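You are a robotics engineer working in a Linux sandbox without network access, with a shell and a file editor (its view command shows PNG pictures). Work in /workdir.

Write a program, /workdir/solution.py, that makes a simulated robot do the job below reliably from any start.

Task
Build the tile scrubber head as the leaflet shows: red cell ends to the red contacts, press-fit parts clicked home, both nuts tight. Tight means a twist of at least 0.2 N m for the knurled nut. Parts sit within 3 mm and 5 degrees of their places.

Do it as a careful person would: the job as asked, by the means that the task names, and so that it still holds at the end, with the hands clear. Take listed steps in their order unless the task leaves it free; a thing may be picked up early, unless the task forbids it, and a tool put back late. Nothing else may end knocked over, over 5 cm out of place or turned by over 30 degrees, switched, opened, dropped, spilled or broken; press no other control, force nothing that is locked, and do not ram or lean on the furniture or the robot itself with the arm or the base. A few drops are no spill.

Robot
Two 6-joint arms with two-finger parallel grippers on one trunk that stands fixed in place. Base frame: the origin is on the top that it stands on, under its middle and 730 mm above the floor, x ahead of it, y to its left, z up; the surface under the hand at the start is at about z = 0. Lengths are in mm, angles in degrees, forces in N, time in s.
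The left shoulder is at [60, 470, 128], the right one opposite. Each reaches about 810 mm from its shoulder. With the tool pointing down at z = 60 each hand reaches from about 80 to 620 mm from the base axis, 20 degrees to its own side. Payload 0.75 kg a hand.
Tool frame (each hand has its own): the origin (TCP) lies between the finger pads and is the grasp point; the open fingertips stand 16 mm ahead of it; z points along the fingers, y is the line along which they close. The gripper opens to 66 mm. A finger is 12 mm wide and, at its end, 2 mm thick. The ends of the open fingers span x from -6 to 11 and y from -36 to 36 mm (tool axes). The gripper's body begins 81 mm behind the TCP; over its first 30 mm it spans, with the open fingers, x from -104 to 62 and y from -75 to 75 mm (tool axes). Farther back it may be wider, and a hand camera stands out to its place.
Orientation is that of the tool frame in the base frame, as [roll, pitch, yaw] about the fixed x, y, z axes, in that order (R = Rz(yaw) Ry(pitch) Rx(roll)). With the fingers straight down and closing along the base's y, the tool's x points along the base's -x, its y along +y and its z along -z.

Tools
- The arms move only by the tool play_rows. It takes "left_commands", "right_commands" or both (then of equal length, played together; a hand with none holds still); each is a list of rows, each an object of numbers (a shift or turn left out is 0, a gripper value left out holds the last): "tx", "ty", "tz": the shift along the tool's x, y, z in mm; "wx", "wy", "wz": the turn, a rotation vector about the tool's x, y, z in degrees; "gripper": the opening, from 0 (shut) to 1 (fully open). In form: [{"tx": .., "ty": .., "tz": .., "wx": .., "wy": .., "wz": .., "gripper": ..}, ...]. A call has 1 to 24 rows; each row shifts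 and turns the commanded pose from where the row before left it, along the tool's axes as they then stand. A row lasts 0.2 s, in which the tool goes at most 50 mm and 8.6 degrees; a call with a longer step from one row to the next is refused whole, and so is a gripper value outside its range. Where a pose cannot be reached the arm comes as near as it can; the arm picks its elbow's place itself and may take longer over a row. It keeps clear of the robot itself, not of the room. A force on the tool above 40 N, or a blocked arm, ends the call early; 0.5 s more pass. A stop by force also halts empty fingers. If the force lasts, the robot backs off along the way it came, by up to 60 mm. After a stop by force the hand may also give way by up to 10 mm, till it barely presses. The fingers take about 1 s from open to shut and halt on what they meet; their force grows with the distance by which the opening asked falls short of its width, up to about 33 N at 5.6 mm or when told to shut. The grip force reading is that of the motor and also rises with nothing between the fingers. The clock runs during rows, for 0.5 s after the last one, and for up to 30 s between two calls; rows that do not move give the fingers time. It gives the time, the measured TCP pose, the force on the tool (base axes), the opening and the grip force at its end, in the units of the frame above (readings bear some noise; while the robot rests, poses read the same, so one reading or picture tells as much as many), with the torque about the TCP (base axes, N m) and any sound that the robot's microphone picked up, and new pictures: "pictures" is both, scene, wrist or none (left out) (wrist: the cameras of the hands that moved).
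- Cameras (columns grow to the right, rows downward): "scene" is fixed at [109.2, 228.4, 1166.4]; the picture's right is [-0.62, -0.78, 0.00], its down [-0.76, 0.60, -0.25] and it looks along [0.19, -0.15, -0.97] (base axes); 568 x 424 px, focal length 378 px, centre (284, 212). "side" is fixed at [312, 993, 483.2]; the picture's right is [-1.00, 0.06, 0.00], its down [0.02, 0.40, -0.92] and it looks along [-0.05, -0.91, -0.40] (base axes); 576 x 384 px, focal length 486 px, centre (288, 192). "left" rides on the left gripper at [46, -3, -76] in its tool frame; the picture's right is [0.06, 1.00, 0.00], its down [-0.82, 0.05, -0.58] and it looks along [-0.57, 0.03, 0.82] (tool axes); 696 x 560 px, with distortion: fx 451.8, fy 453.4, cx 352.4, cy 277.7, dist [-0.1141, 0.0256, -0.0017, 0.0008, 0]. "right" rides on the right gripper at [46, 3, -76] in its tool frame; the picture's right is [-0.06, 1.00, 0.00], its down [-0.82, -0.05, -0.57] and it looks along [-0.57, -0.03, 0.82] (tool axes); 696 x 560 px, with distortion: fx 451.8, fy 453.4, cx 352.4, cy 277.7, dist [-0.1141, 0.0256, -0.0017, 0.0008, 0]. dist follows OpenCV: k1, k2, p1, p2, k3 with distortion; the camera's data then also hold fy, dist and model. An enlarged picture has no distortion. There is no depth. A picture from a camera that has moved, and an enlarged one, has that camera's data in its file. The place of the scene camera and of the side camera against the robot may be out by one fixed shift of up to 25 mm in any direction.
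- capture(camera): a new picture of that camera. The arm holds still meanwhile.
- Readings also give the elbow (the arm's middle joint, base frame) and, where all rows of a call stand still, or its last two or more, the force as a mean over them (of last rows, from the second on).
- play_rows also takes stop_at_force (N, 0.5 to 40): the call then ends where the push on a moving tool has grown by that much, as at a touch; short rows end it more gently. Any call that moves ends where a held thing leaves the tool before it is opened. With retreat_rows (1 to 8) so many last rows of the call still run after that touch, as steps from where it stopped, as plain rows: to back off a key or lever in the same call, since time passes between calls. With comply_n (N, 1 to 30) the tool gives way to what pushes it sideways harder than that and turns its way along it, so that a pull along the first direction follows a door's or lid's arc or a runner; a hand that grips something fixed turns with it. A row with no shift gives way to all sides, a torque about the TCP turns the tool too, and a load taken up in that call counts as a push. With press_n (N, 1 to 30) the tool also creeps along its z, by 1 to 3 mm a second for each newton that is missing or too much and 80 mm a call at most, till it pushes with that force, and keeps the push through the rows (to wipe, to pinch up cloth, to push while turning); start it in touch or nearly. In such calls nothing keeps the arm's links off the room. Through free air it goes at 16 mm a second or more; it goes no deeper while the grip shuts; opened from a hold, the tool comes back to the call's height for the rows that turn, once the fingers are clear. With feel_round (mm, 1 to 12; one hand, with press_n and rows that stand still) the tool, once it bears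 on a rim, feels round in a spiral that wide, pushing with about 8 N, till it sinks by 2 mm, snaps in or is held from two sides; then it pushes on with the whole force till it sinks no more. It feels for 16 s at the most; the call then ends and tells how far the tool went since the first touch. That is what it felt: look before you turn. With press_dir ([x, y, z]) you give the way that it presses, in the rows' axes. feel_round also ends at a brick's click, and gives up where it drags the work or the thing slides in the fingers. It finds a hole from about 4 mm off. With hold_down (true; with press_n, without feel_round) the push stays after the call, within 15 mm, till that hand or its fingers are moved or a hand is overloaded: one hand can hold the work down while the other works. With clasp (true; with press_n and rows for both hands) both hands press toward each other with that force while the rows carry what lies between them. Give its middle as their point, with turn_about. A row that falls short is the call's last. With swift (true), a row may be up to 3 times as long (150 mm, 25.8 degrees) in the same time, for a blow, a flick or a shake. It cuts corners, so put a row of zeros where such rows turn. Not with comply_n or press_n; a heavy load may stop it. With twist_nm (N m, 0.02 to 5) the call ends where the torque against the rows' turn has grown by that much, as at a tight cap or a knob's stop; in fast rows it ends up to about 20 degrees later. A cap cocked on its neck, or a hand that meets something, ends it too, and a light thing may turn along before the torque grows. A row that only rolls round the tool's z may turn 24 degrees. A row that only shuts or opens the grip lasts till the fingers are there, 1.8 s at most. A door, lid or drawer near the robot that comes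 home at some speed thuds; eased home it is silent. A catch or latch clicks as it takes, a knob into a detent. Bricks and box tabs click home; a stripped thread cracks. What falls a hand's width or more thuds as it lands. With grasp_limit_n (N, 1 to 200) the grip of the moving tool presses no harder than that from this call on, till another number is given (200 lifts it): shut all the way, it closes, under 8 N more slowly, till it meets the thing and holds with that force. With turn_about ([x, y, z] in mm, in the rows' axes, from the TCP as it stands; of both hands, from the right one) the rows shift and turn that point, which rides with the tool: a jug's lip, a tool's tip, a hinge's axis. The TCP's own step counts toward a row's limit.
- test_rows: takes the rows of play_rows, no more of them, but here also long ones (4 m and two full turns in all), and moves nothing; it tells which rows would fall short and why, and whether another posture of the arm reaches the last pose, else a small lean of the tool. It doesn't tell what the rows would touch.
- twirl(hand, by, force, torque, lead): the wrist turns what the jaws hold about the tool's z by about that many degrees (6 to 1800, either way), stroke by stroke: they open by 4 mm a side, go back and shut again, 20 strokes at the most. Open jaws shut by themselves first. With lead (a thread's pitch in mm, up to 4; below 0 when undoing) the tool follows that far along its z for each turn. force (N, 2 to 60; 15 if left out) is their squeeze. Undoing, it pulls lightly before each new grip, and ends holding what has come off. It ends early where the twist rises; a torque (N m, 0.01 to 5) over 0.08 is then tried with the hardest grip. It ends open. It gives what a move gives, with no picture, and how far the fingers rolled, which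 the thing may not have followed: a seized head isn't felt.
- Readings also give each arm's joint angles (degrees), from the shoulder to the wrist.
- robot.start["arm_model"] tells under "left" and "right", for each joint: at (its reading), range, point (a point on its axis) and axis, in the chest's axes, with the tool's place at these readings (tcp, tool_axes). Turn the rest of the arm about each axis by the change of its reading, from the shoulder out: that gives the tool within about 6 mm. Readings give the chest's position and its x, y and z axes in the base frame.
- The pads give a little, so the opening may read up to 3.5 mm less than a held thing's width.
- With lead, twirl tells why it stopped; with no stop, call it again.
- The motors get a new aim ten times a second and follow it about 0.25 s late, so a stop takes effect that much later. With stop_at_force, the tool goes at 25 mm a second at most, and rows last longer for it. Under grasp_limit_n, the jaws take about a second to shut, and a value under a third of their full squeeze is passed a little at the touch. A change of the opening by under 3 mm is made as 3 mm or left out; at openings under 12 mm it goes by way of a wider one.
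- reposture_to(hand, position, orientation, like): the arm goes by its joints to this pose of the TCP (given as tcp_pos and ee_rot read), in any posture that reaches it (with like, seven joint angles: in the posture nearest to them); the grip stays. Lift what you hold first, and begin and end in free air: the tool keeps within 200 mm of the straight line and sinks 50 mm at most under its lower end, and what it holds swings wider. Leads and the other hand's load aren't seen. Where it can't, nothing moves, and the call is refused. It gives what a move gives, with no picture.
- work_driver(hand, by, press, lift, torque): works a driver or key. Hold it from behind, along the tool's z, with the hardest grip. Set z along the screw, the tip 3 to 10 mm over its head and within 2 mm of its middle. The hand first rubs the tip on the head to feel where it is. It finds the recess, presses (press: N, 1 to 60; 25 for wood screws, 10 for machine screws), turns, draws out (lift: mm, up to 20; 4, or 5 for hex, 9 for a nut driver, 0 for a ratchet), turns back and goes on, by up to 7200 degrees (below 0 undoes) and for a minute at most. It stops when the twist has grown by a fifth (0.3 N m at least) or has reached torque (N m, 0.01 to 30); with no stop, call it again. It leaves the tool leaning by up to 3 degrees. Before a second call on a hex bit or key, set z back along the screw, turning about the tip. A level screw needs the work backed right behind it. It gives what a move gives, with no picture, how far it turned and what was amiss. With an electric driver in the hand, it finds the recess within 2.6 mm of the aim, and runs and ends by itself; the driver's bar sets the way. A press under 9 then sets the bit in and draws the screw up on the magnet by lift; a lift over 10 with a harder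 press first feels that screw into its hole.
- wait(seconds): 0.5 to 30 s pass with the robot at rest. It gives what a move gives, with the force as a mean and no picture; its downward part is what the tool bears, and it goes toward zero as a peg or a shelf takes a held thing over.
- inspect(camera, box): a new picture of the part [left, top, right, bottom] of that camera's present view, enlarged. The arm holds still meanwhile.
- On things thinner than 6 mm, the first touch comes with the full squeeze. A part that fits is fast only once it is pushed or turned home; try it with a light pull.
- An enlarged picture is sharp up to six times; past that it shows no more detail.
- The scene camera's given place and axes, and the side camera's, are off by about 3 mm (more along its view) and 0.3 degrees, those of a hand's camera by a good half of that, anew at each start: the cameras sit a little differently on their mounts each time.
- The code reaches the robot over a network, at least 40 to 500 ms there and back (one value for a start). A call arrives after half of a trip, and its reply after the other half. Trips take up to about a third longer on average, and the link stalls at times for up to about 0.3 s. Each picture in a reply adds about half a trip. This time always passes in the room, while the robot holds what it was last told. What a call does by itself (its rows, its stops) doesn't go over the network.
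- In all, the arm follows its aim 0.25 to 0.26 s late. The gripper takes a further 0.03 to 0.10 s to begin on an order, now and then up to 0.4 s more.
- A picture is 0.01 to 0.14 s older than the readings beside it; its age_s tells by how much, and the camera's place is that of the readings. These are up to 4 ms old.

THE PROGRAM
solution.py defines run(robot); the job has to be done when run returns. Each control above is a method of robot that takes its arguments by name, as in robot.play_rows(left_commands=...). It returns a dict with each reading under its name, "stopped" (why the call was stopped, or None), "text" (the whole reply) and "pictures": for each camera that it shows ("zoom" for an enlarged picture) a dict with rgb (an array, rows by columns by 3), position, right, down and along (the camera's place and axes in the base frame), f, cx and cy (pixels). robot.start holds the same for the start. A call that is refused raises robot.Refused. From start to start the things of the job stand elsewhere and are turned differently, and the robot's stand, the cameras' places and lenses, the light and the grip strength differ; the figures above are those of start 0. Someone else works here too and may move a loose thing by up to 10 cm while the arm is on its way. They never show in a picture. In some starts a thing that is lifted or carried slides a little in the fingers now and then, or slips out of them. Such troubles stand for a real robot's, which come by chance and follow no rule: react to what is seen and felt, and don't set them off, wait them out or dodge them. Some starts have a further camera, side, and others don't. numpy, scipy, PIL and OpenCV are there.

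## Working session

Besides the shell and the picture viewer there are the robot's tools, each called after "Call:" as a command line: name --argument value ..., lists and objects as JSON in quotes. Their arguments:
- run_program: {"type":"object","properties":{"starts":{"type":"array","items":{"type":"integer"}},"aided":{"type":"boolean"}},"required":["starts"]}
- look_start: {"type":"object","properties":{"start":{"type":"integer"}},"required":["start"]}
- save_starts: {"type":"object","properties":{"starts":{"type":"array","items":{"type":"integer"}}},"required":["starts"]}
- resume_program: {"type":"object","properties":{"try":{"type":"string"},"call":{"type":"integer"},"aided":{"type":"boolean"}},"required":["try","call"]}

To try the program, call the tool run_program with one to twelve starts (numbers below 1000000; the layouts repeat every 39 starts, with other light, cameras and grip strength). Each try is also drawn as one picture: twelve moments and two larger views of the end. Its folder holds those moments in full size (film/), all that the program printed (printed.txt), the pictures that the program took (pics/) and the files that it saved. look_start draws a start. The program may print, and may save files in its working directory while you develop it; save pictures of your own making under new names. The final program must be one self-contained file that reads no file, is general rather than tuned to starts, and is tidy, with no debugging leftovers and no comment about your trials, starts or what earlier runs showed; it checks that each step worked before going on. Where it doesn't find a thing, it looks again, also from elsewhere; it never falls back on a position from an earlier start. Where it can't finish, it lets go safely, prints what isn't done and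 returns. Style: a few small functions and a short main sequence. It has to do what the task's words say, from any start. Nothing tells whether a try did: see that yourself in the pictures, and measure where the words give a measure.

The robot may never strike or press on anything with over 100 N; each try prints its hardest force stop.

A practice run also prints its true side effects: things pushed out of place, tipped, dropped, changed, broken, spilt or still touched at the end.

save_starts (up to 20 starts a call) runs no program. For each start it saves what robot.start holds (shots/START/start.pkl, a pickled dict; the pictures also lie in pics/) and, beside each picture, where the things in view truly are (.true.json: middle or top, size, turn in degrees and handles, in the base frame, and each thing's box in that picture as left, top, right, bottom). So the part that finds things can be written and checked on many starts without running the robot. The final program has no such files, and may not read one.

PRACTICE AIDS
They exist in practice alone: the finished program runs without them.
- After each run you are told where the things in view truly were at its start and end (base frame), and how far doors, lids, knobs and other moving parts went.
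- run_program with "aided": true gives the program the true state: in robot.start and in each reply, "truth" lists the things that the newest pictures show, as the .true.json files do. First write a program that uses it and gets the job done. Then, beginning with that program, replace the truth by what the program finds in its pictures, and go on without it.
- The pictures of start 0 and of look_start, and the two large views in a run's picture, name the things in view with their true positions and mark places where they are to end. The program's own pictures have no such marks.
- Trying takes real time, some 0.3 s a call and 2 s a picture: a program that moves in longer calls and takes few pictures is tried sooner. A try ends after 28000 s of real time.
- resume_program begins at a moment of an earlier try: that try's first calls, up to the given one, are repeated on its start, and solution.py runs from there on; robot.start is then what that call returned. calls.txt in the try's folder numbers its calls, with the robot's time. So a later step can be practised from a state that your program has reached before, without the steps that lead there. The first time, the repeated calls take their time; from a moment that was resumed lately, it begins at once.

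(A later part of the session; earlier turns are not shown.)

View /workdir/tmp/a.png

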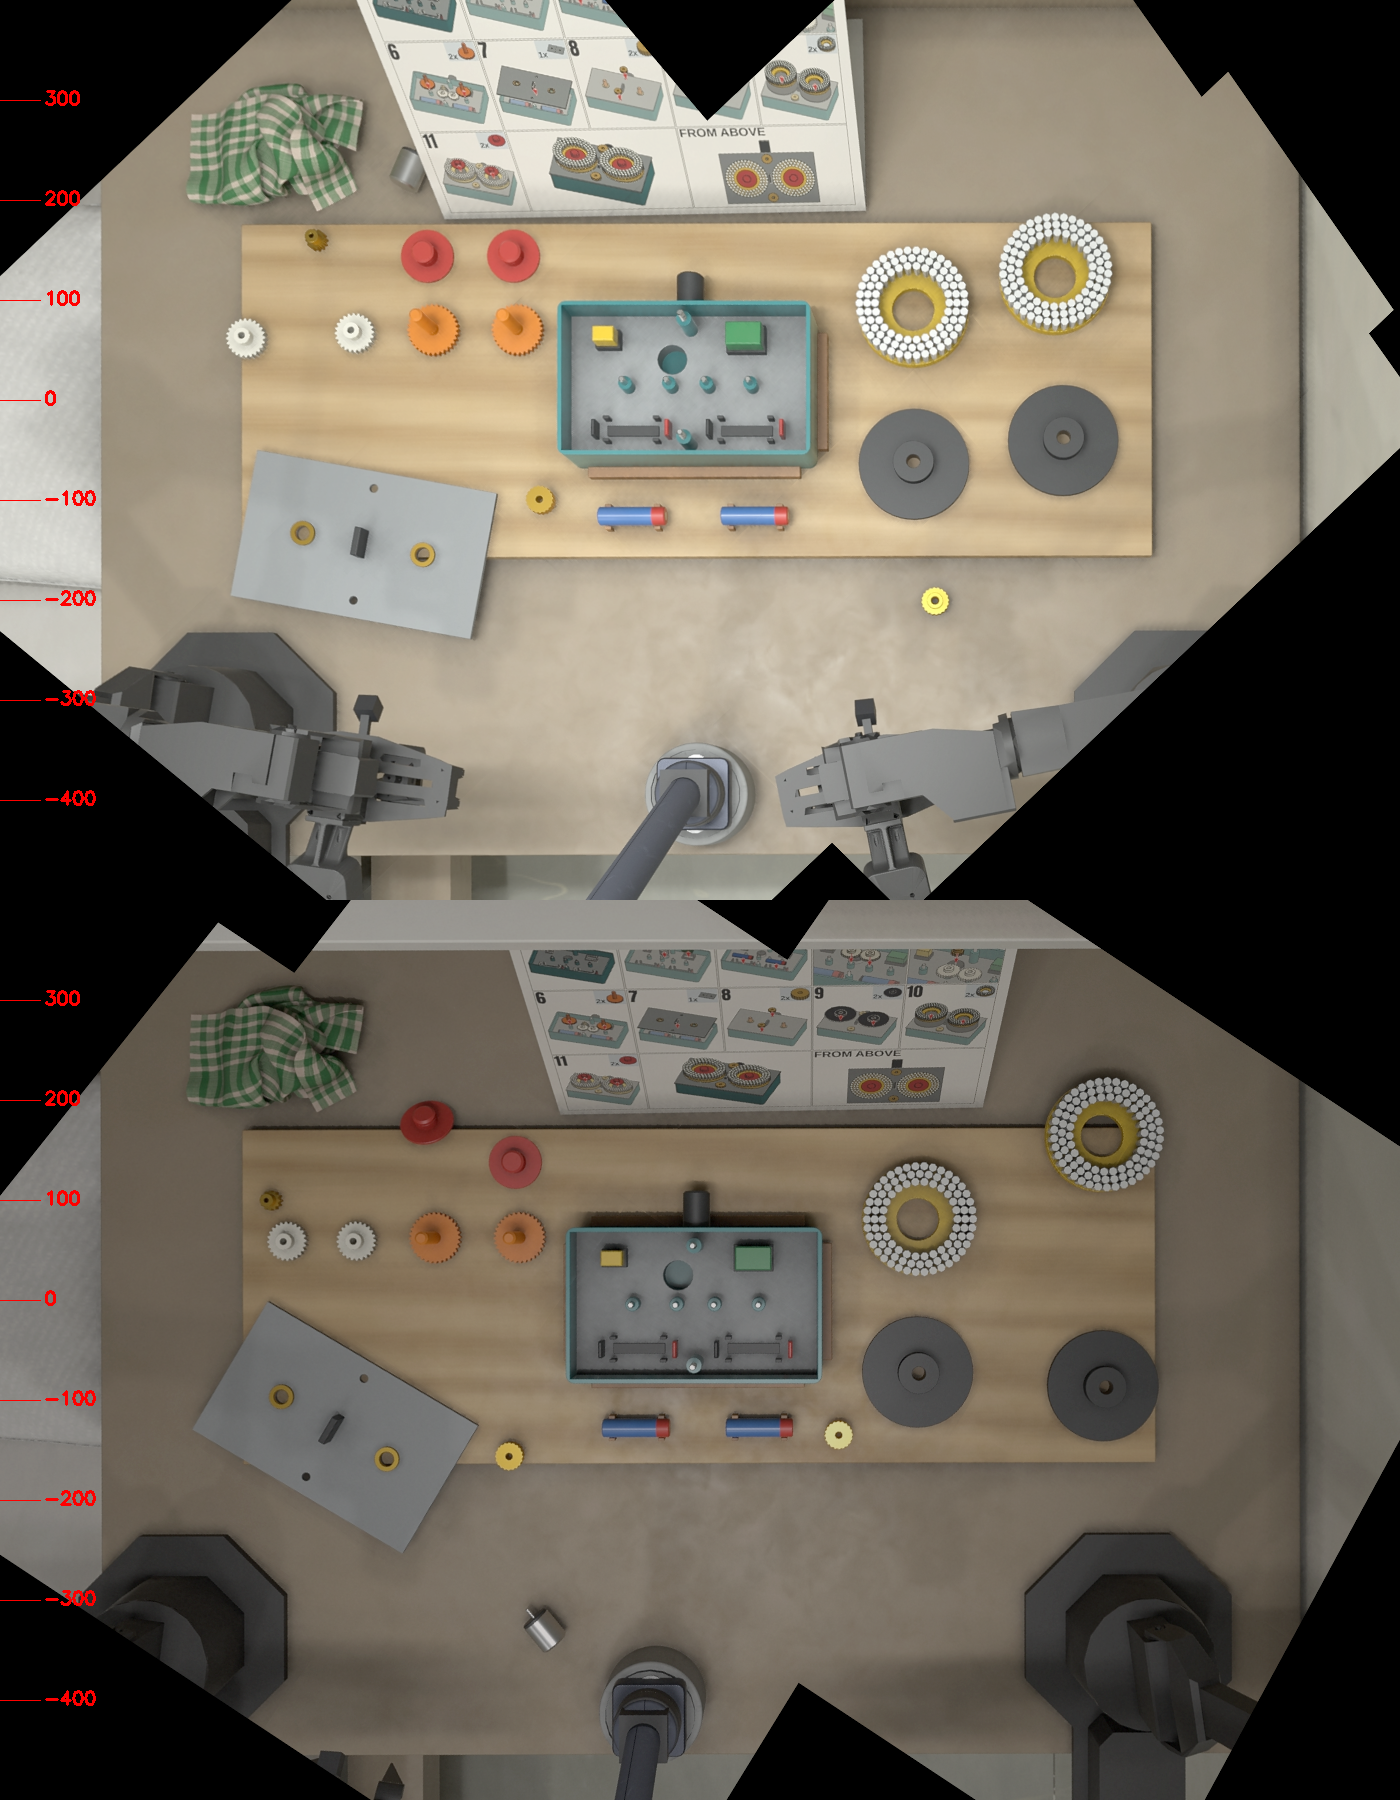

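```bash
cd /workdir && wc -l src/*.py && cat src/f_arm.py
```

```text
   122 src/a_geom.py
   140 src/b_shape.py
   221 src/c_view.py
   169 src/d_parts.py
   186 src/e_find.py
   360 src/f_arm.py
   148 src/g_plan.py
   318 src/h_bench.py
   419 src/i_work.py
    65 src/z_main.py
  2148 total
# ---------------------------------------------------------------- the arms

OPEN, TIP, PAD = 66.0, 15.6, 3.3  # widest opening; the fingertips' place along the tool's z, and their middle along its x
FULL_GRIP = 200
PARK = np.array([99.0, -17, 106, 0, 91, -90])
LOWEST, HIGHEST = np.array([[-60, -45, 25, -100, 25, -155], [140, 66, 150, 100, 122, 155]])
LAGS = np.array([[-0.2, -2.5, -0.75, -0.2, -0.27, -0.22], [0.2, -0.25, 0.05, 0.2, 0.27, 0.22]])  # aim less joint, falling and rising
TRUST = np.array([0.25, 0.5, 0.15, 0.25, 0.25, 0.25])  # share of a joint's miss that is put down to its lag
STROKE = np.array([0.25, 0.7, 1.0, 0.5, 0.5, 0.5])  # degrees of travel after which it trails evenly
FOLDING = np.array([0, -0.5, 1, 0, -0.5, 0])  # the joint motion that draws the tool in toward the shoulder
SPRING = np.array([6.0, 5.4, 5.0, 1.5, 1.0, 0.5])  # N m for each degree
LASTING = np.array([1, 1, 1, 3, 3, 3, 15, 15, 4.0])  # spread of the errors in the joints' zeros and the stand's place
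PASSING = np.array([0.1, 0.15, 0.15, 0.25, 0.25, 0.25])  # spread of the joint errors that change with the posture
JOLT = np.r_[0.4, np.zeros(5), 3, 3, np.zeros(7)]  # how much of either is added when the work may have been pushed aside
FINGER_SECTIONS = np.array([(TIP, -1.7, 8.5, 1.2), (-42, -13, 21, 21), (-45, -20, 27, 23), (-52, -24, 29, 24), (-76, -20, 20, 24)])


class Setback(Exception):
    """A step went wrong in a way that a fresh try may mend."""


def finger_shape(side):
    shape, sections = Shape(), [box((x0, x1), (0, side * thick), [z]) for z, x0, x1, thick in FINGER_SECTIONS]
    return shape.solid(sections[0] + sections[1]).solid(sum(sections[1:], []))


def fingertips(width):
    """The outline of both fingertips as the hand's camera sees it."""
    shape = Shape(1.0).solid(box((0, 1), (0, 1), (-101, -100)))
    for side in (-1, 1):
        near, far = (8.54, side * width / 2, TIP), (-1.66, side * width / 2, TIP)
        shape.line(near, far, weight=2).line(far, (-7.7, far[1], -20)).line(near, (16.33, near[1] + side * 13.2, -20))
    return shape


def lattice(spacing, *spans):
    """Points on the surface of a box."""
    points = np.array(box(*(np.linspace(low, high, math.ceil((high - low) / spacing) + 1) for low, high in spans)))
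    return points[(np.isclose(points, points.min(axis=0)) | np.isclose(points, points.max(axis=0))).any(axis=1)]


def finger_points():
    """Points round both shut fingers."""
    rims = []
    for z in (TIP, 12, 8, 4, 0, -5, -10, -16, -22, -28, -35, -45, -52, -64):
        x0, x1, thick = (np.interp(-z, -FINGER_SECTIONS[:, 0], column) for column in FINGER_SECTIONS.T[1:])
        rim = lattice(5 if z > -25 else 9, (x0, x1), (0.01, thick))
        rims += [np.c_[rim * (1, side), np.full(len(rim), z)] for side in (-1, 1)]
    return np.vstack(rims).astype(np.float32)


FINGERS, FINGER_POINTS = [finger_shape(-1), finger_shape(1)], finger_points()
BODY_POINTS = np.vstack([lattice(14, (-33, 33), (-76, 76), (-102, -74)), lattice(14, (38, 62), (-22, 22), (-96, -73)),
                         lattice(21, (-120, -60), (-37, 37), (-138, -93)),
                         *(circle(38, z, (0, 0), 10) for z in range(-240, -110, 25))]).astype(np.float32)


def headroom(terrain, tools, points, opening=0.0):
    """The least height over the terrain of points that ride with the tool; the opening spreads them along its y."""
    tools = tools.astype(np.float32)
    spread = np.sign(points[:, 1]) * np.asarray(opening, np.float32)[..., None] / 2
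    return terrain.clearance(points @ tools[..., :3, :3].swapaxes(-1, -2) + tools[..., None, :3, 3]
                             + spread[..., None] * tools[..., None, :3, 1])


def burden(joints):
    """How the arm's reach scales each joint's lag."""
    reach = math.sin(math.radians(joints[1] + 11)) + math.sin(math.radians(joints[1] + joints[2]))
    return np.array([1, 0.25 + 0.42 * reach, 1, 1, 1, 1])


def aloft(joints, swing, lift):
    """These joint angles, with the arm swung away from the trunk and lifted by up to so many degrees."""
    return joints - np.r_[np.clip(joints[0] - 60, 0, swing), np.clip(joints[1] - PARK[1], 0, lift), np.zeros(4)]


def row_between(start, end):
    local = inv(start) @ end
    return dict(zip(("tx", "ty", "tz", "wx", "wy", "wz"), np.r_[local[:3, 3], turn_of(local)].round(5).tolist()))


def eased(count):
    return (1 - np.cos(np.linspace(0, math.pi, count + 1)[1:, None])) / 2


class Arm:
    """One arm: where its tool truly is, as pictures have shown, and how to aim its soft joints."""

    def __init__(self, robot, hand, sounds):
        self.robot, self.hand, self.side, self.sounds = robot, hand, SIDE[hand], sounds
        self.origin = np.zeros(3)
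        self.errors, self.spread = np.zeros(15), np.diag(np.r_[LASTING, PASSING] ** 2)
        self.joints = inverse(hand, self.read_pose(robot.start))
        self.aim, self.lags = self.joints, LAGS.copy()
        self.load = self.hold = self.source = None
        self.astray = True
        self.take(robot.start)
        self.mount = self.true_mount(robot.start["pictures"][hand])

    def read_pose(self, reply):
        return frame(reply[f"{self.hand}_tcp_pos"], Rotation.from_euler("xyz", reply[f"{self.hand}_ee_rot"], degrees=True).as_matrix())

    def take(self, reply):
        joints = inverse(self.hand, self.read_pose(reply))
        kept = np.r_[np.ones(9), np.full(6, 0.9 * math.exp(-norm(joints - self.joints) / 20))]
        self.errors = self.errors * kept
        self.spread = self.spread * np.outer(kept, kept) + np.diag((1 - kept ** 2) * np.r_[LASTING, PASSING] ** 2)
        self.reply, self.joints, self.width = reply, joints, reply[f"{self.hand}_gripper_width"]
        self.sounds.extend(re.findall("snap|pop", str(reply.get("heard"))))

    @property
    def clicked(self):
        """Whether something has clicked home, and not come out again, since the sounds were last cleared."""
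        return self.sounds[-1:] == ["snap"]

    @property
    def twist(self):
        """The torque (N m) with which the tool is turning a thing about its z."""
        return -self.tool()[:3, 2] @ self.reply[f"{self.hand}_moment"]

    def true_mount(self, picture):
        """The camera's pose in the tool's frame, set right by the fingertips in its picture."""
        view, tips = View(picture, inv(self.read_pose(self.reply)) @ camera_pose(picture)), fingertips(self.width)
        starts = [frame(view.pose[:3, :3] @ [*shift / view.scale_at(UP * TIP), depth])
                  for _, shift in best_shifts(view, tips, np.eye(4), 30, 2, 4) for depth in (-3, 0, 3)]
        fit = max((refine(view, tips, start, np.eye(4), firmness(1.7, 0.15), (8, 6, 4, 3, 2)) for start in starts), key=lambda f: f.score)
        return inv(fit.pose) @ view.pose if fit.score > 0.5 else view.pose

    # -- where the tool is

    def tool(self, joints=None):
        """The tool's true pose in the world at these joint readings, or at the present ones."""
        joints = (self.joints if joints is None else joints) + self.errors[:6] + self.errors[9:]
        return shifted(forward(self.hand, joints)[0], self.errors[6:9] - self.origin)

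    def solve(self, poses):
        """The joint readings at which the tool truly has these poses."""
        return inverse(self.hand, frame(self.origin - self.errors[6:9]) @ poses) - self.errors[:6] - self.errors[9:]

    def levers(self, point):
        """How each of the errors moves a point that rides with the tool."""
        joints = jacobian(self.hand, self.joints + self.errors[:6], point + self.origin - self.errors[6:9])
        return np.hstack([joints, np.eye(6, 3), joints])

    def doubt(self, pose):
        """Covariance of where a thing that truly has this pose appears to the hand's camera."""
        levers = self.levers(pose[:3, 3])
        return levers @ self.spread @ levers.T

    def learn(self, fit, pose, spread):
        """Takes in a fit of a thing whose pose is known to within spread; gives the thing's likeliest pose."""
        levers, total = self.levers(pose[:3, 3]), self.doubt(pose) + spread
        pose = nudged(pose, spread @ np.linalg.solve(total, gap(pose, fit.pose)))
        gain, seen = self.spread @ levers.T @ np.linalg.inv(self.doubt(pose)), inv(self.tool()) @ fit.pose
        for _ in range(3):
            self.errors = self.errors + gain @ gap(self.tool() @ seen, pose)
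        shrink = np.linalg.solve(fit.information @ total + np.eye(6), fit.information)
        self.spread = self.spread - self.spread @ levers.T @ shrink @ levers @ self.spread
        return pose

    def fingers(self):
        """The fingers, as screens for a view."""
        return [(shape, self.tool() @ frame((0, side * self.width / 2, 0)), 1.2) for shape, side in zip(FINGERS, (-1, 1))]

    # -- moving

    def play(self, aims, opening=None, at=0, look=False, **options):
        """Sends the aim through these joint angles, setting the opening at one of them; with look, it ends in a picture."""
        rows, pose = [], forward(self.hand, self.aim)[0]
        for number, aim in enumerate([*aims, *aims[-1:] * look]):
            start, step = pose, gap(pose, forward(self.hand, aim)[0])
            count = int(max(norm(step[:3]) / 49, norm(step[3:]) / 8.4)) + 1
            for index in range(count):
                last, pose = pose, nudged(start, step * (index + 1) / count)
                rows.append(row_between(last, pose))
            if opening is not None and number == at:
                rows[-count]["gripper"] = float(np.clip(opening / OPEN, 0, 1))
        for first in range(0, len(rows), 24):
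            self.send(rows[first:first + 24], look and first + 24 >= len(rows), **options)
        self.aim = aims[-1]

    def send(self, rows, look, **options):
        """Plays rows. After a stop the aim is known only roughly, and the arm counts as astray."""
        self.take(self.robot.play_rows(**{f"{self.hand}_commands": rows}, pictures="wrist" if look else "none", **options))
        stop = self.reply["stopped"] or ""
        if stop:
            self.aim, self.astray = self.joints, True
        if self.load and (self.width < 2.5 or "left the tool" in stop):
            self.load, stop = None, "the part slipped out of the fingers"
        if stop:
            raise Setback(stop)

    def reposture(self, joints):
        """Goes to these joint angles through free air, and so sets the aim afresh."""
        pose = forward(self.hand, joints)[0]
        self.take(self.robot.reposture_to(hand=self.hand, position=pose[:3, 3].tolist(), like=np.insert(joints, 2, 0).tolist(),
                                          orientation=Rotation.from_matrix(pose[:3, :3]).as_euler("xyz", degrees=True).tolist()))
        self.aim, self.astray = joints, False

    def lag(self, joints, way):
        """How far the aim has to lead joints that turn these ways (1, -1, or 0 at rest) against friction and weight."""
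        return (self.lags[0] * (1 - way) + self.lags[1] * (1 + way)) / 2 * burden(joints)

    def lead(self, path, lead, push=0.0):
        """The aims that draw the joints along a path, from the lead that they have, with a downward push (N); and the last ways."""
        aims, last, way = [], self.joints, np.zeros(6)
        bearing = -math.degrees(1e-3) * self.levers(apply(self.tool(), (0, 0, TIP)))[2, :6] / SPRING
        for joints in path:
            way = np.where(np.abs(joints - last) > 0.01, np.sign(joints - last), way)
            wanted = self.lag(joints, way) + push * bearing
            if np.abs(wanted - lead).max() > 0.9:
                aims.append(last + lead + 0.8 * (wanted - lead))
            aims.append(joints + wanted)
            last, lead = joints, wanted
        return aims, way

    def follow(self, path, opening=None, push=0.0, free=True, look=False):
        """Leads the joints along a path. In free air, where they end tells of their lags, and how the aim has drifted in reach."""
        aims, way = self.lead(path, self.aim - self.joints, push)
        self.play(aims, opening, look=look)
        if free and not self.astray and (self.tool() - self.tool(path[-1]))[2, 3] < 10:
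            miss = path[-1] - self.joints
            drift = np.interp(self.joints[2], (40, 75), (0.35, 0.05)) * FOLDING * (miss.clip(-1.5, 1.5) @ FOLDING) / (FOLDING @ FOLDING)
            trailing = np.array([way < 0, way > 0]) * TRUST * np.clip(miss - drift, -1, 1) / burden(self.joints)
            self.aim, self.lags = self.aim - drift, LAGS + np.clip(0.96 * (self.lags - LAGS) + trailing, -0.7, 0.7)

    def line(self, goal, stride):
        """The joint path of a straight move of the tool, with at most stride millimetres a row."""
        start = self.tool()
        step = gap(start, goal)
        shares = eased(max(2, math.ceil(1.5 * max(norm(step[:3]) / stride, norm(step[3:]) / 7))))
        return self.solve(np.array([nudged(start, step * share) for share in shares]))

    def stroke(self, goal, point=(0, 0, TIP), lean=1.3, look=False):
        """Brings a point of the tool down on its place in a nearby pose. The elbow moves in jerks: it stays if the tool may lean so far."""
        end, weights = self.solve(goal), np.array([20, 20, 20, 1, 1, 1])[:, None]
        levers = jacobian(self.hand, end + self.errors[:6], apply(goal, point) + self.origin - self.errors[6:9])
        others = np.linalg.lstsq(np.delete(weights * levers, 2, axis=1), -(weights * levers)[:, 2], rcond=None)[0]
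        sparing = np.insert(others, 2, 1) * (self.joints - end)[2]
        if norm(levers[3:] @ sparing) < lean:
            end = end + sparing
        change = end - self.joints
        stroke = np.sign(change) * STROKE * (np.abs(change) > 0.12 * STROKE)
        stroke[1] = STROKE[1]
        end = np.where(stroke == 0, self.joints, end)
        way_there = np.linspace(self.joints, end - stroke, math.ceil(np.abs(change).max() / 2) + 1)[1:]
        self.follow([*way_there, end - 0.6 * stroke, end - 0.2 * stroke, end], look=look)

    def settle(self, goal, within, look=False):
        """Makes up to three strokes, till the fingertips are that near (along x, y, z) to where a nearby pose has them."""
        for _ in range(3):
            if norm(apply(goal - self.tool(), (0, 0, TIP)) / within) > 1:
                self.stroke(goal, look=look)

    def raised(self, joints, height):
        """These joint angles, with the tool that much higher by a turn of the shoulder alone."""
        return joints + np.eye(6)[1] * height / jacobian(self.hand, joints, forward(self.hand, joints)[0][:3, 3])[2, 1]

    def rising(self, joints, height):
        """The joint path of a lift: straight up, or by the shoulder alone where the arm would stretch too far."""
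        heights = height * eased(max(2, math.ceil(height / 6)))
        path = self.solve(np.array([shifted(self.tool(joints), rise * UP) for rise in heights]))
        return path if path[-1, 2] > 32 else self.raised(joints, heights)

    def dip(self, depth, push, look=True):
        """Lowers the tool by the shoulder alone, with a push (N) on top."""
        self.follow(np.linspace(self.joints, self.raised(self.joints, -depth), math.ceil(abs(depth) / 2) + 2)[1:], push=push, free=False, look=look)

    def press(self, *pushes, steady=False):
        """Pushes down with one force (N) after the other till something clicks; steady, each grows slowly.

        With empty fingers a stop ends only that push. With a load it ends them all, and so does a skid.
        """
        load, start = self.load, self.tool()
        for push in pushes:
            if self.clicked or load and norm(apply(self.tool() - start, TIP * UP)[:2]) > 4:
                return
            try:
                self.dip(1, push, look=False)
                if steady and not self.clicked:
                    self.send([{"tz": 0.0}] * 15, False, press_n=30, press_dir=(-self.tool()[2, :3]).tolist())
                    self.aim, self.astray = self.joints, True
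            except Setback:
                if self.load is not load:
                    raise
                if load:
                    return

    def let_go(self, opening, rise):
        """Takes all push off the joints, opens the fingers that far, lifts the hand and looks."""
        rest = self.lag(self.joints, 0)
        lift, _ = self.lead(self.rising(self.joints, rise), rest)
        self.load = None if opening is not None else self.load
        self.play([(self.aim + self.joints + rest) / 2, self.joints + rest, self.joints + rest, *lift], opening, at=2, look=True, grasp_limit_n=FULL_GRIP)

    def set_fingers(self, opening):
        self.play([self.aim], opening)

    def roll(self, angle, opening=None, look=False, **options):
        """Rolls the tool about its z; if the fingers are to be set first, the push is taken off the shoulder for that."""
        count, rows = math.ceil(abs(angle) / 24), []
        if opening is not None:
            rest = np.where(np.arange(6) == 1, self.joints + self.lag(self.joints, 0), self.aim)
            rows, self.aim = [row_between(forward(self.hand, self.aim)[0], forward(self.hand, rest)[0]), {"gripper": opening / OPEN}], rest
        self.aim = self.aim + np.eye(6)[5] * self.side * angle
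        self.send(rows + [{"wz": angle / count} for _ in range(count)] + [{"wz": 0.0}] * look, look, **options)

    def picture(self):
        """The hand's picture from the last move, or else a new one."""
        if self.hand not in (self.reply.get("pictures") or {}):
            self.send([{"tz": 0.0}], True)
        return self.reply["pictures"][self.hand]

    def margin(self, terrain, tools, opening):
        """The least height over the terrain of the hand and its load, at each of these tool poses."""
        heights = [headroom(terrain, tools, FINGER_POINTS, opening), headroom(terrain, tools, BODY_POINTS)]
        if self.load:
            heights.append(headroom(terrain, tools, apply(self.hold, self.load.kind.skin).astype(np.float32)))
        return np.min(heights, axis=0)

    def way_up(self, terrain, joints, opening):
        """Joint path from a pose straight up till the hand and its load are in the clear."""
        rise = min(6 - float(self.margin(terrain, self.tool(joints), opening)), 120)
        return [joints, *self.rising(joints, rise)] if rise > 0 else [joints]

    def travel(self, terrain, goal, opening=None, look=True):
        """Goes up, over and down to these joint angles, well clear of the terrain."""
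        width = max(self.width, opening or 0)
        up, down = self.way_up(terrain, self.joints, self.width), self.way_up(terrain, goal, width)[::-1]
        options = []
        for swing, lift in itertools.product((0, 8, 18, 32), (0, 3, 6, 10, 15, 21, 28, 36)):
            corners = [up[-1], aloft(up[-1], swing, lift), aloft(down[0], swing, lift), down[0]]
            path = self.paced(corners, 0.3)
            tools = np.array([self.tool(joints) for joints in path])
            room = np.minimum(self.margin(terrain, tools, width), self.margin(BLANKET, tools, width)).clip(-80)
            wanted = [room[end] + 0.3 * norm(tools[:, :3, 3] - tools[end, :3, 3]) + 0.3 * norm(path - path[end]) for end in (0, -1)]
            options.append(((np.minimum(np.minimum(*wanted), 22) - room).max(), corners))
            if options[-1][0] < 1.5:
                break
        shortfall, over = min(options, key=lambda option: option[0])
        if shortfall > 20:
            raise Setback("there is no clear way for the arm")
        rise, fall = (list(self.paced(leg, 0.3)) if len(leg) > 1 else [] for leg in (up, down))
        if rise and opening is not None:
            self.follow(rise, free=False)
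        self.follow([*rise * (opening is None), *self.paced(over, 0.97), *fall, goal], opening, look=look)

    def paced(self, corners, pace):
        """The rows of a joint path, at that share of the top speed, with an eased start and end."""
        dense = np.vstack([corners[0], *(np.linspace(a, b, int(norm(b - a) / 6) + 2)[1:] for a, b in zip(corners, corners[1:]))])
        tools = [forward(self.hand, joints)[0] for joints in dense]
        steps = np.array([gap(a, b) for a, b in zip(tools, tools[1:])])
        rows = np.r_[0, np.cumsum(np.maximum(norm(steps[:, :3]) / 45, norm(steps[:, 3:]) / 8.2) / pace + 1e-6)]
        speeds = np.minimum(np.arange(1, math.ceil(rows[-1]) + 3) / 2.5, 1)
        times = np.cumsum(np.minimum(speeds, speeds[::-1]))
        return np.column_stack([np.interp(times * rows[-1] / times[-1], rows, column) for column in dense.T])


BLANKET = Terrain([])
BLANKET.heights[:] = 40.0
```

```bash
cd /workdir && cat src/g_plan.py && cat src/e_find.py
```

```text
# ---------------------------------------------------------------- choosing grips

Grips = collections.namedtuple("Grips", "poses widths costs")  # poses of the tool in the part's frame
REGRIP = 7.0
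SLANTS = np.array([frame((PAD, 0, TIP - 5 - 0.1 * abs(roll)), rx(roll) @ rz(spin)) @ frame((-PAD, 0, 5 - TIP))
                   for roll in range(-20, 21, 10) for spin in range(-20, 21, 10)])


class Ground:
    """The terrain that a hand has to clear, with a tight, a roomy and a wide margin."""

    def __init__(self, terrain):
        self.tight, self.roomy = terrain.grown(2), terrain.grown(6)

    def wide(self):
        return self.roomy.grown(10)


@functools.cache
def grips_of(kind):
    """All ways to hold a part by its handles; the cost grows as the pads' hold gets shorter."""
    found = []
    for handle in kind.handles:
        length = handle.high - handle.low
        anchors = [*np.linspace(handle.low + 3.5, handle.high - 3, 2 + (length > 12)), *[handle.low - 1, handle.high + 1] * (length < 9)]
        fingers = FINGER_POINTS + np.outer(np.sign(FINGER_POINTS[:, 1]), (0, handle.width / 2 + 1.5, 0))
        for pitch, anchor, depth in itertools.product(np.arange(-180, 180, 7.5), anchors, (2.2, 6)):
            tool = frame(anchor * UP, ry(180 + pitch)) @ frame((-PAD, 0, depth - TIP))
            x, _, z = apply(inv(tool), np.outer(np.arange(handle.low + 0.25, handle.high, 0.5), UP)).T
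            hold = 0.5 * np.sum((z < TIP) & (z > -TIP) & (np.abs(x - PAD) < 5 + 0.18 * (TIP - z)))
            tool = handle.pose @ tool
            if hold > 3.5 and kind.rough.depth_of(apply(tool, fingers)).max() < -0.6:
                shallow = depth < 3 and abs(math.sin(math.radians(pitch))) > 0.3
                beyond = not handle.low < anchor < handle.high
                found.append((tool, handle.width, handle.cost + 5 * max(0, 1 - hold / 12) ** 2 + shallow + 1.5 * beyond))
    return Grips(*map(np.array, zip(*found)))


def slanted(grips):
    """Each grip with each of the slants, for a part that lies where no square grip reaches it."""
    poses = (grips.poses[:, None] @ SLANTS).reshape(-1, 4, 4)
    amiss = norm(norm(SLANTS[:, :3, :3] - np.eye(3)))
    return Grips(poses, np.repeat(grips.widths, len(SLANTS)), (grips.costs[:, None] + 12 * amiss).ravel())


def posture_costs(arm, tools, spare=0):
    """How awkward each tool pose is for the arm; infinite unless its joints have so many degrees to spare."""
    joints = arm.solve(tools)
    crowding = np.maximum(0, 1 - np.minimum(joints - LOWEST, HIGHEST - joints) / 15)
    skyward = np.maximum(0, tools[..., 2, :3] @ arm.mount[:3, 2] + 0.6)
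    costs = 2 * (crowding ** 2).sum(axis=-1) + (joints[..., 3] / 50) ** 2 + 3 * skyward + (tools[..., 2, 1] / 0.3) ** 2
    return np.where((crowding < 1 - spare / 15).all(axis=-1), costs, np.inf)


def grip_costs(arm, kind, placings, grips, ground, seat=None, slack=0.0, spare=0):
    """For each placing (they differ in yaw and place only) and each grip: the least cost, and the spin that has it."""
    local = kind.spins[:, None] @ grips.poses
    first, widths = placings[0] @ local, np.broadcast_to(grips.widths, local.shape[:2])
    usable = (first[..., 2, 2] < -0.46) & (np.abs(first[..., 2, 1]) < 0.36)
    own = Terrain([(kind.rough, placings[0])]).grown(2 * (slack < 2))
    usable[usable] = np.minimum(headroom(own, first[usable], FINGER_POINTS, widths[usable] + 12),
                                headroom(own, first[usable], BODY_POINTS)) > 0.7 - slack
    tools = placings[:, None] @ local[usable]
    tilts = np.degrees(np.arccos(np.minimum(-tools[..., 2, 2], 1)))
    above = frame(UP * (seat.depth + 22 - 5 * slack if seat else 30)) @ tools
    costs = (posture_costs(arm, tools, spare) + posture_costs(arm, above, spare)) / 2 + (tilts / 30) ** 2
    if seat:
        costs += (tilts / 30) ** 2 + (np.maximum(0, tilts - 25) / 8) ** 2 + (np.maximum(0, 50 - arm.solve(tools)[..., 2]) / 10) ** 2
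        costs += 30 * (kind is NUT) * np.maximum(0, tools[..., 2, :3] @ arm.mount[:3, 2] + 0.8)  # a nut is best seen from straight above
    reached = np.isfinite(costs)
    tools, openings = tools[reached], np.broadcast_to(widths[usable] + (5 if seat else 10), costs.shape)[reached]
    height = np.minimum(headroom(ground.tight, tools, FINGER_POINTS, openings), headroom(ground.roomy, tools, BODY_POINTS))
    room = headroom(ground.roomy, tools, FINGER_POINTS, openings)
    cramped = 1.5 * (room < np.minimum(height - 1, 2)) + 8 * (room < -15) * (seat is None)
    hemmed_in = headroom(ground.wide, tools, BODY_POINTS[::3]) < -100
    costs[reached] += np.where(height > 0.7 - slack, cramped + 4 * hemmed_in + 0.8 * np.maximum(0, 2.5 - height), np.inf)
    table = np.full((len(placings), *usable.shape), np.inf)
    table[:, usable] = costs
    return table.min(axis=1), table.argmin(axis=1)


class Route:
    """The cheapest way for a part to its seat: straight there, or by setting it down and taking it anew."""

    def __init__(self, seat, grounds, spots):
        self.seat, self.kind, self.grounds = seat, seat.kind, grounds
        self.grips = grips_of(self.kind)
        self.final = {arm: self.costs(arm, seat.pose[None], seat=seat)[0][0] for arm in grounds}
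        self.stages = [np.vstack([posed(self.kind, spot, self.kind.headings(rest, 30)) for spot in spots]) for rest in self.kind.rests]
        for placings in self.stages:
            placings[:, 2, 3] += TABLE - apply(placings[0], self.kind.corners)[:, 2].min()
        self.visits = np.zeros(sum(map(len, self.stages)))

    def costs(self, arm, placings, grips=None, ground=None, **options):
        return grip_costs(arm, self.kind, placings, grips or self.grips, ground or self.grounds[arm], **options)

    def tables(self):
        """For each arm, the cost of each grip at each placing on a free spot; one that is only just possible is dearer."""
        def table(arm, **options):
            return np.vstack([self.costs(arm, placings, **options)[0] for placings in self.stages])

        return {arm: np.minimum(table(arm) + 10, table(arm, ground=Ground(ground.tight.grown(3)), spare=5)) for arm, ground in self.grounds.items()}

    def onward(self):
        """The cost that remains with each grip of each arm, and from each placing on a free spot; one that was tried before is dearer."""
        held = self.final
        for _ in range(3):
            lying = REGRIP + 15 * self.visits + np.min([table + self.grips.costs + held[arm] for arm, table in self.tables.items()], axis=(0, 2))
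            held = {arm: np.minimum(self.final[arm], (table + lying[:, None]).min(axis=0)) for arm, table in self.tables.items()}
        return held, lying

    def pick(self, pose, favourite=None, loyalty=3.0):
        """Cost, arm, tool pose and width of the best grip on a part at this pose.

        A grip that was tried before is dearer. One like the favourite (arm, tool pose) is cheaper; its arm counts as much as loyalty.
        """
        def best(grips, remaining, slack=0.0):
            options = []
            for arm in self.grounds:
                (costs,), (spins,) = self.costs(arm, pose[None], grips, slack=slack)
                tools = pose @ self.kind.spins[spins] @ grips.poses
                total = costs + grips.costs + np.repeat(remaining[arm], len(costs) // len(remaining[arm]))
                total += 5 * sum(norm(norm((tools - past)[:, :3] / (0.3, 0.3, 0.3, 15))) < 1.5 for past in self.seat.past_grips)
                if favourite:
                    total += loyalty * (arm is not favourite[0]) + np.minimum(norm(norm(tools[:, :3, :3] - favourite[1][:3, :3])), 1)
                options.append((total.min(), arm, tools[total.argmin()], grips.widths[total.argmin()]))
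            return min(options, key=lambda option: option[0])

        choice = best(self.grips, self.final)
        if choice[0] > REGRIP + 5:
            choice = best(self.grips, self.onward()[0])
        return choice if np.isfinite(choice[0]) else best(slanted(self.grips), self.onward()[0], 1.0)

    def place(self, arm):
        """Where the part in this hand goes next, and whether that is its seat."""
        grip = Grips(inv(arm.hold)[None], np.array([arm.width + 1]), None)
        (cost,), (spin,) = self.costs(arm, self.seat.pose[None], grip, seat=self.seat, slack=4.0)
        if cost[0] > REGRIP + 4:
            costs, spins = (np.concatenate(column)[:, 0] for column in zip(*(self.costs(arm, p, grip, slack=2.5) for p in self.stages)))
            costs = costs + self.onward()[1]
            if costs.min() < cost[0]:
                self.visits[costs.argmin()] += 1
                return np.vstack(self.stages)[costs.argmin()] @ self.kind.spins[spins[costs.argmin()]], False
        if not np.isfinite(cost[0]):
            raise Setback("there is no way to set the part down as it is held")
        return self.seat.pose @ self.kind.spins[spin[0]], True
# ---------------------------------------------------------------- heights, and finding parts

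class Terrain:
    """The height of everything over the table, on a grid of millimetres."""
    CORNER, CELLS = np.array([-520, -700]), np.array([880, 1400])

    def __init__(self, pieces, under=None):
        self.heights = np.full(self.CELLS, TABLE, np.float32) if under is None else under.heights.copy()
        for shape, pose in pieces:
            planes, starts = shape.planes
            for solid, faces in zip(shape.solids, np.split(planes, starts[1:])):
                normals = faces[:, :3] @ pose[:3, :3].T
                self.raise_to(apply(pose, solid), normals, faces[:, 3] - normals @ pose[:3, 3])

    def raise_to(self, corners, normals, offsets):
        low, high = self.cells(corners.min(axis=0)), self.cells(corners.max(axis=0)) + 1
        x, y = np.ogrid[low[0]:high[0], low[1]:high[1]]
        top, bottom = np.full(high - low, np.inf), np.full(high - low, -np.inf)
        for (a, b, c), offset in zip(normals, offsets):
            z = -(a * (x + self.CORNER[0]) + b * (y + self.CORNER[1]) + offset) / (c if abs(c) > 1e-4 else 1e-4)
            top, bottom = (np.minimum(top, z), bottom) if c > -1e-4 else (top, np.maximum(bottom, z))
        patch = self.heights[low[0]:high[0], low[1]:high[1]]
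        np.maximum(patch, top, out=patch, where=top >= bottom, casting="unsafe")

    def cells(self, points):
        return np.clip(points[..., :2] - self.CORNER + 0.5, 0, self.CELLS - 1).astype(np.int32)

    def grown(self, margin):
        wider = Terrain([], self)
        wider.heights = cv2.dilate(self.heights, cv2.getStructuringElement(cv2.MORPH_ELLIPSE, (2 * margin + 1,) * 2))
        return wider

    def clearance(self, points):
        """The least height over the terrain in each set of points."""
        cells = self.cells(points)
        return (points[..., 2] - self.heights[cells[..., 0], cells[..., 1]]).min(axis=-1)

    def levels(self, point, radius):
        """The heights that are common round a point, the commonest first."""
        cells = self.cells(point + np.vstack([circle(radius * share, 0, (0, 0), 12) for share in (0.3, 0.7, 1.0)]))
        return [level for level, count in collections.Counter(self.heights[tuple(cells.T)].round()).most_common(3) if count > 1]


def grounded(view, kind, poses, terrain=None, level=0.0):
    """The poses, slid along the line of sight till the part touches the terrain, or else the level."""
    poses = poses.copy()
    corners = kind.corners @ poses[:, :3, :3].swapaxes(1, 2)
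    sight = poses[:, :3, 3] + poses[:, :3, :3] @ kind.middle - view.pose[:3, 3]
    for _ in range(2):
        points = corners + poses[:, None, :3, 3]
        height = np.clip(terrain.clearance(points) if terrain else points[..., 2].min(axis=1) - level, -40, 40)
        poses[:, :3, 3] -= sight * (height / np.minimum(sight[:, 2], -0.3 * norm(sight)))[:, None]
    return poses


def support(kind, pose, terrain):
    """The height of the terrain under a part's core."""
    middle = apply(pose, kind.middle)
    return -float(terrain.clearance((middle + 0.7 * (apply(pose, kind.skin) - middle)) * (1, 1, 0)))


def matched(kind, pose, like):
    """The same placing of a part, spun about its axis till it is most like another pose."""
    local = pose[:3, :3].T @ like[:3, :3]
    spin = math.degrees(math.atan2(local[1, 0] - local[0, 1], local[0, 0] + local[1, 1]))
    return pose @ frame(rotation=rz(180 * round(spin / 180) if kind.boxy else spin))


def posed(kind, middle, rotations):
    poses = np.tile(np.eye(4), (len(rotations), 1, 1))
    poses[:, :3, :3], poses[:, :3, 3] = rotations, middle - rotations @ kind.middle
    return poses


def cover(view, kind, like, poses, reach):
    """Shifts each pose by up to reach (mm) to where its outline best covers the part's colours; gives covers and poses."""
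    middle = apply(poses[0], kind.middle)
    scale, inner = view.scale_at(middle), 24
    outer = inner + math.ceil(16 * reach / kind.radius)
    half = round(outer / 16 * kind.radius * scale)
    zoom, centre = outer / half, view.pixels(middle).round()
    crop = cv2.warpAffine(like, np.c_[np.eye(2), half - centre], (2 * half, 2 * half), flags=cv2.INTER_NEAREST)
    patch = cv2.resize(crop, (2 * outer, 2 * outer), interpolation=cv2.INTER_AREA)
    outlines = [(view.pixels(solid @ poses[:, :3, :3].swapaxes(1, 2) + poses[:, None, :3, 3]) - centre + 0.5) * zoom + inner - 0.5
                for solid in kind.rough.solids]
    covers, poses = np.zeros(len(poses)), poses.copy()
    for index, pose in enumerate(poses):
        template = np.zeros((2 * inner, 2 * inner), np.float32)
        for outline in outlines:
            fill(template, outline[index], 1)
        _, best, _, place = cv2.minMaxLoc(cv2.matchTemplate(patch, template, cv2.TM_CCORR))
        covers[index] = best / (math.pi * 16 ** 2)
        pose[:3, 3] += view.pose[:3, :2] @ (np.array(place) + inner - outer) / zoom / scale
    return covers, poses


def polish(view, kind, pose, stiffness):
    """The fit of a part's full shape, teeth and all, from a pose that is nearly right."""
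    if kind is CELL:
        pose = max(pose, kind.flipped(pose), key=lambda way: view.colour_at(apply(way, RED_END), "red"))
    reaches = np.maximum(view.scale_at(pose[:3, 3]) * np.array([1.2, 0.8, 0.6, 0.5, 0.4]), 2)
    starts = [pose @ frame(rotation=rz(90 * k / kind.teeth)) for k in range(4)] if kind.teeth else [pose]
    best = max((refine(view, kind.shape, start, start, stiffness, reaches[:2]) for start in starts), key=lambda fit: fit.evidence)
    return refine(view, kind.shape, best.pose, best.pose, stiffness, reaches[2:])


def rated(view, kind, like, fits):
    """The fits, the best first; their merit joins what the edges and the colours tell."""
    covers, _ = cover(view, kind, like, np.array([fit.pose for fit in fits]), 1.0)
    for fit, share in zip(fits, covers):
        fit.merit = fit.evidence / (2 * math.pi * kind.radius) + share + fit.score
    return sorted(fits, key=lambda fit: -fit.merit)


def track(view, kind, like, poses, reach, stiffness, tries=3):
    """The best fit of a part within reach (mm) of one of these poses, led by its edges."""
    scale = view.scale_at(apply(poses[0], kind.middle))
    stride, count = 2 + (scale > 2) + (reach * scale > 45), math.ceil(tries / len(poses))
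    places = [(score, shifted(pose, view.pose[:3, :2] @ shift / scale))
              for pose in poses for score, shift in best_shifts(view, kind.rough, pose, int(reach * scale), stride, count)]
    starts = [poses[0], *(pose for _, pose in sorted(places, key=lambda place: -place[0])[:tries])]
    reaches, unlike = np.maximum(min(kind.radius, 30) * scale * np.array([0.16, 0.11, 0.08]), 2.5), []
    for fit in rated(view, kind, like, [refine(view, kind.rough, pose, pose, stiffness, reaches) for pose in starts]):
        if all(norm(gap(other, matched(kind, fit.pose, other)) / (2, 2, 4, 8, 8, 8)) > 1 for other in unlike):
            unlike.append(fit.pose)
    return rated(view, kind, like, [polish(view, kind, pose, stiffness) for pose in unlike[:5]])[0]


def search(view, kind, like, poses, reach, stiffness, tries):
    """The best fit of a part within reach (mm) of one of these poses, led first by its colours."""
    covers, poses = cover(view, kind, like, poses, reach)
    return track(view, kind, like, poses[np.argsort(-covers)[:8 * tries]], 2 + 0.12 * kind.radius, stiffness, tries)


def seeds(view, kind, like, scale):
    """Pixels where the part's colours gather in a sharp spot of its size, the clearest first."""
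    step = max(1, int(kind.radius * scale / 6))
    own, sharp = (cv2.resize(layer, None, fx=1 / step, fy=1 / step, interpolation=cv2.INTER_AREA) for layer in (like.clip(0), view.sharp))
    sigma = 0.45 * kind.radius * scale / step
    spots = cv2.GaussianBlur(own, (0, 0), sigma) - cv2.GaussianBlur(own, (0, 0), 2.2 * sigma)
    y, x = np.nonzero((spots == cv2.dilate(spots, np.ones((5, 5)))) & (spots > 0.08))
    clearness = spots * np.minimum(cv2.GaussianBlur(sharp, (0, 0), 1.5 * sigma) * kind.radius * scale, 3)
    return (np.c_[x, y][np.argsort(-clearness[y, x])] + 0.5) * step - 0.5


def recognise(view, kind, like, point, terrain, method=search):
    """The best fit of a loose part at a point: in one of its rests, unless it clearly leans."""
    def fit_of(rotations, tilt, tries, handicap, **ground):
        poses = grounded(view, kind, posed(kind, point, rotations), **ground)
        fit = method(view, kind, like, poses, 0.5 * kind.radius, firmness((6, 6, 3), (tilt, tilt, 10)), tries)
        lowest = apply(fit.pose, kind.corners)
        astray = lowest[:, 2].min() - ground["level"] if "level" in ground else terrain.clearance(lowest)
        fit.merit -= handicap + 0.05 * max(0, abs(astray) - 4 - 0.01 * view.pose[2, 3])
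        fit.merit -= 0.35 * ("level" in ground and abs(support(kind, fit.pose, terrain) - ground["level"]) > 2)
        return fit

    levels = terrain.levels(point, kind.radius + 6)
    fits = [fit_of(kind.headings(rest, min(15, 600 / kind.radius)), 0.4, 4, 0.07 * (index > 0), level=level)
            for index, rest in enumerate(kind.rests) for level in levels]
    if kind.radius < 100:
        fits.append(fit_of(kind.attitudes, 10, 14, 0.12 if len(levels) > 1 else 0.35, terrain=terrain))
    return max(fits, key=lambda fit: fit.merit)


def locate(view, kind, terrain, wanted, around, ignored, most=3):
    """Fits of a loose part at those spots of its colours, outside the ignored pixels, for which wanted(point) holds; the best first."""
    like, fits = np.where(ignored, np.float32(-1), view.likeness(kind.colours)), []
    spots = seeds(view, kind, like, view.scale_at(around))
    for point in filter(wanted, view.on_plane(spots, around[2]) if len(spots) else []):
        explained = any(fit.merit > 0.9 and norm(apply(fit.pose, kind.middle) - point) < 1.1 * kind.radius for fit in fits)
        if len(fits) < most and not explained:
            fits.append(recognise(view, kind, like, point, terrain))
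    return sorted(fits, key=lambda fit: -fit.merit)


def resting(kind, pose, terrain):
    """The pose as it is if the part lies flat in one of its rests, or None if it leans. On even ground it hardly can."""
    up, middle = pose[2, :3], apply(pose, kind.middle)
    even = len(terrain.levels(middle, kind.radius + 2)) == 1
    for rest in kind.rests:
        across = rest[2, :2] * np.sign(rest[2, :2] @ up[:2]) if kind.boxy else unit(up[:2]) * norm(rest[2, :2])
        own = np.r_[across, rest[2, 2]]
        if own @ up > math.cos(math.radians(1.5 + (60 + 170 * even) / kind.radius)):
            flat = posed(kind, middle, (turn(np.degrees(np.cross(pose[:3, :3] @ own, UP))) @ pose[:3, :3])[None])[0]
            drop = support(kind, flat, terrain) - apply(flat, kind.corners)[:, 2].min()
            return shifted(flat, drop * UP) if abs(drop) < 7 + 4 * even else None
```

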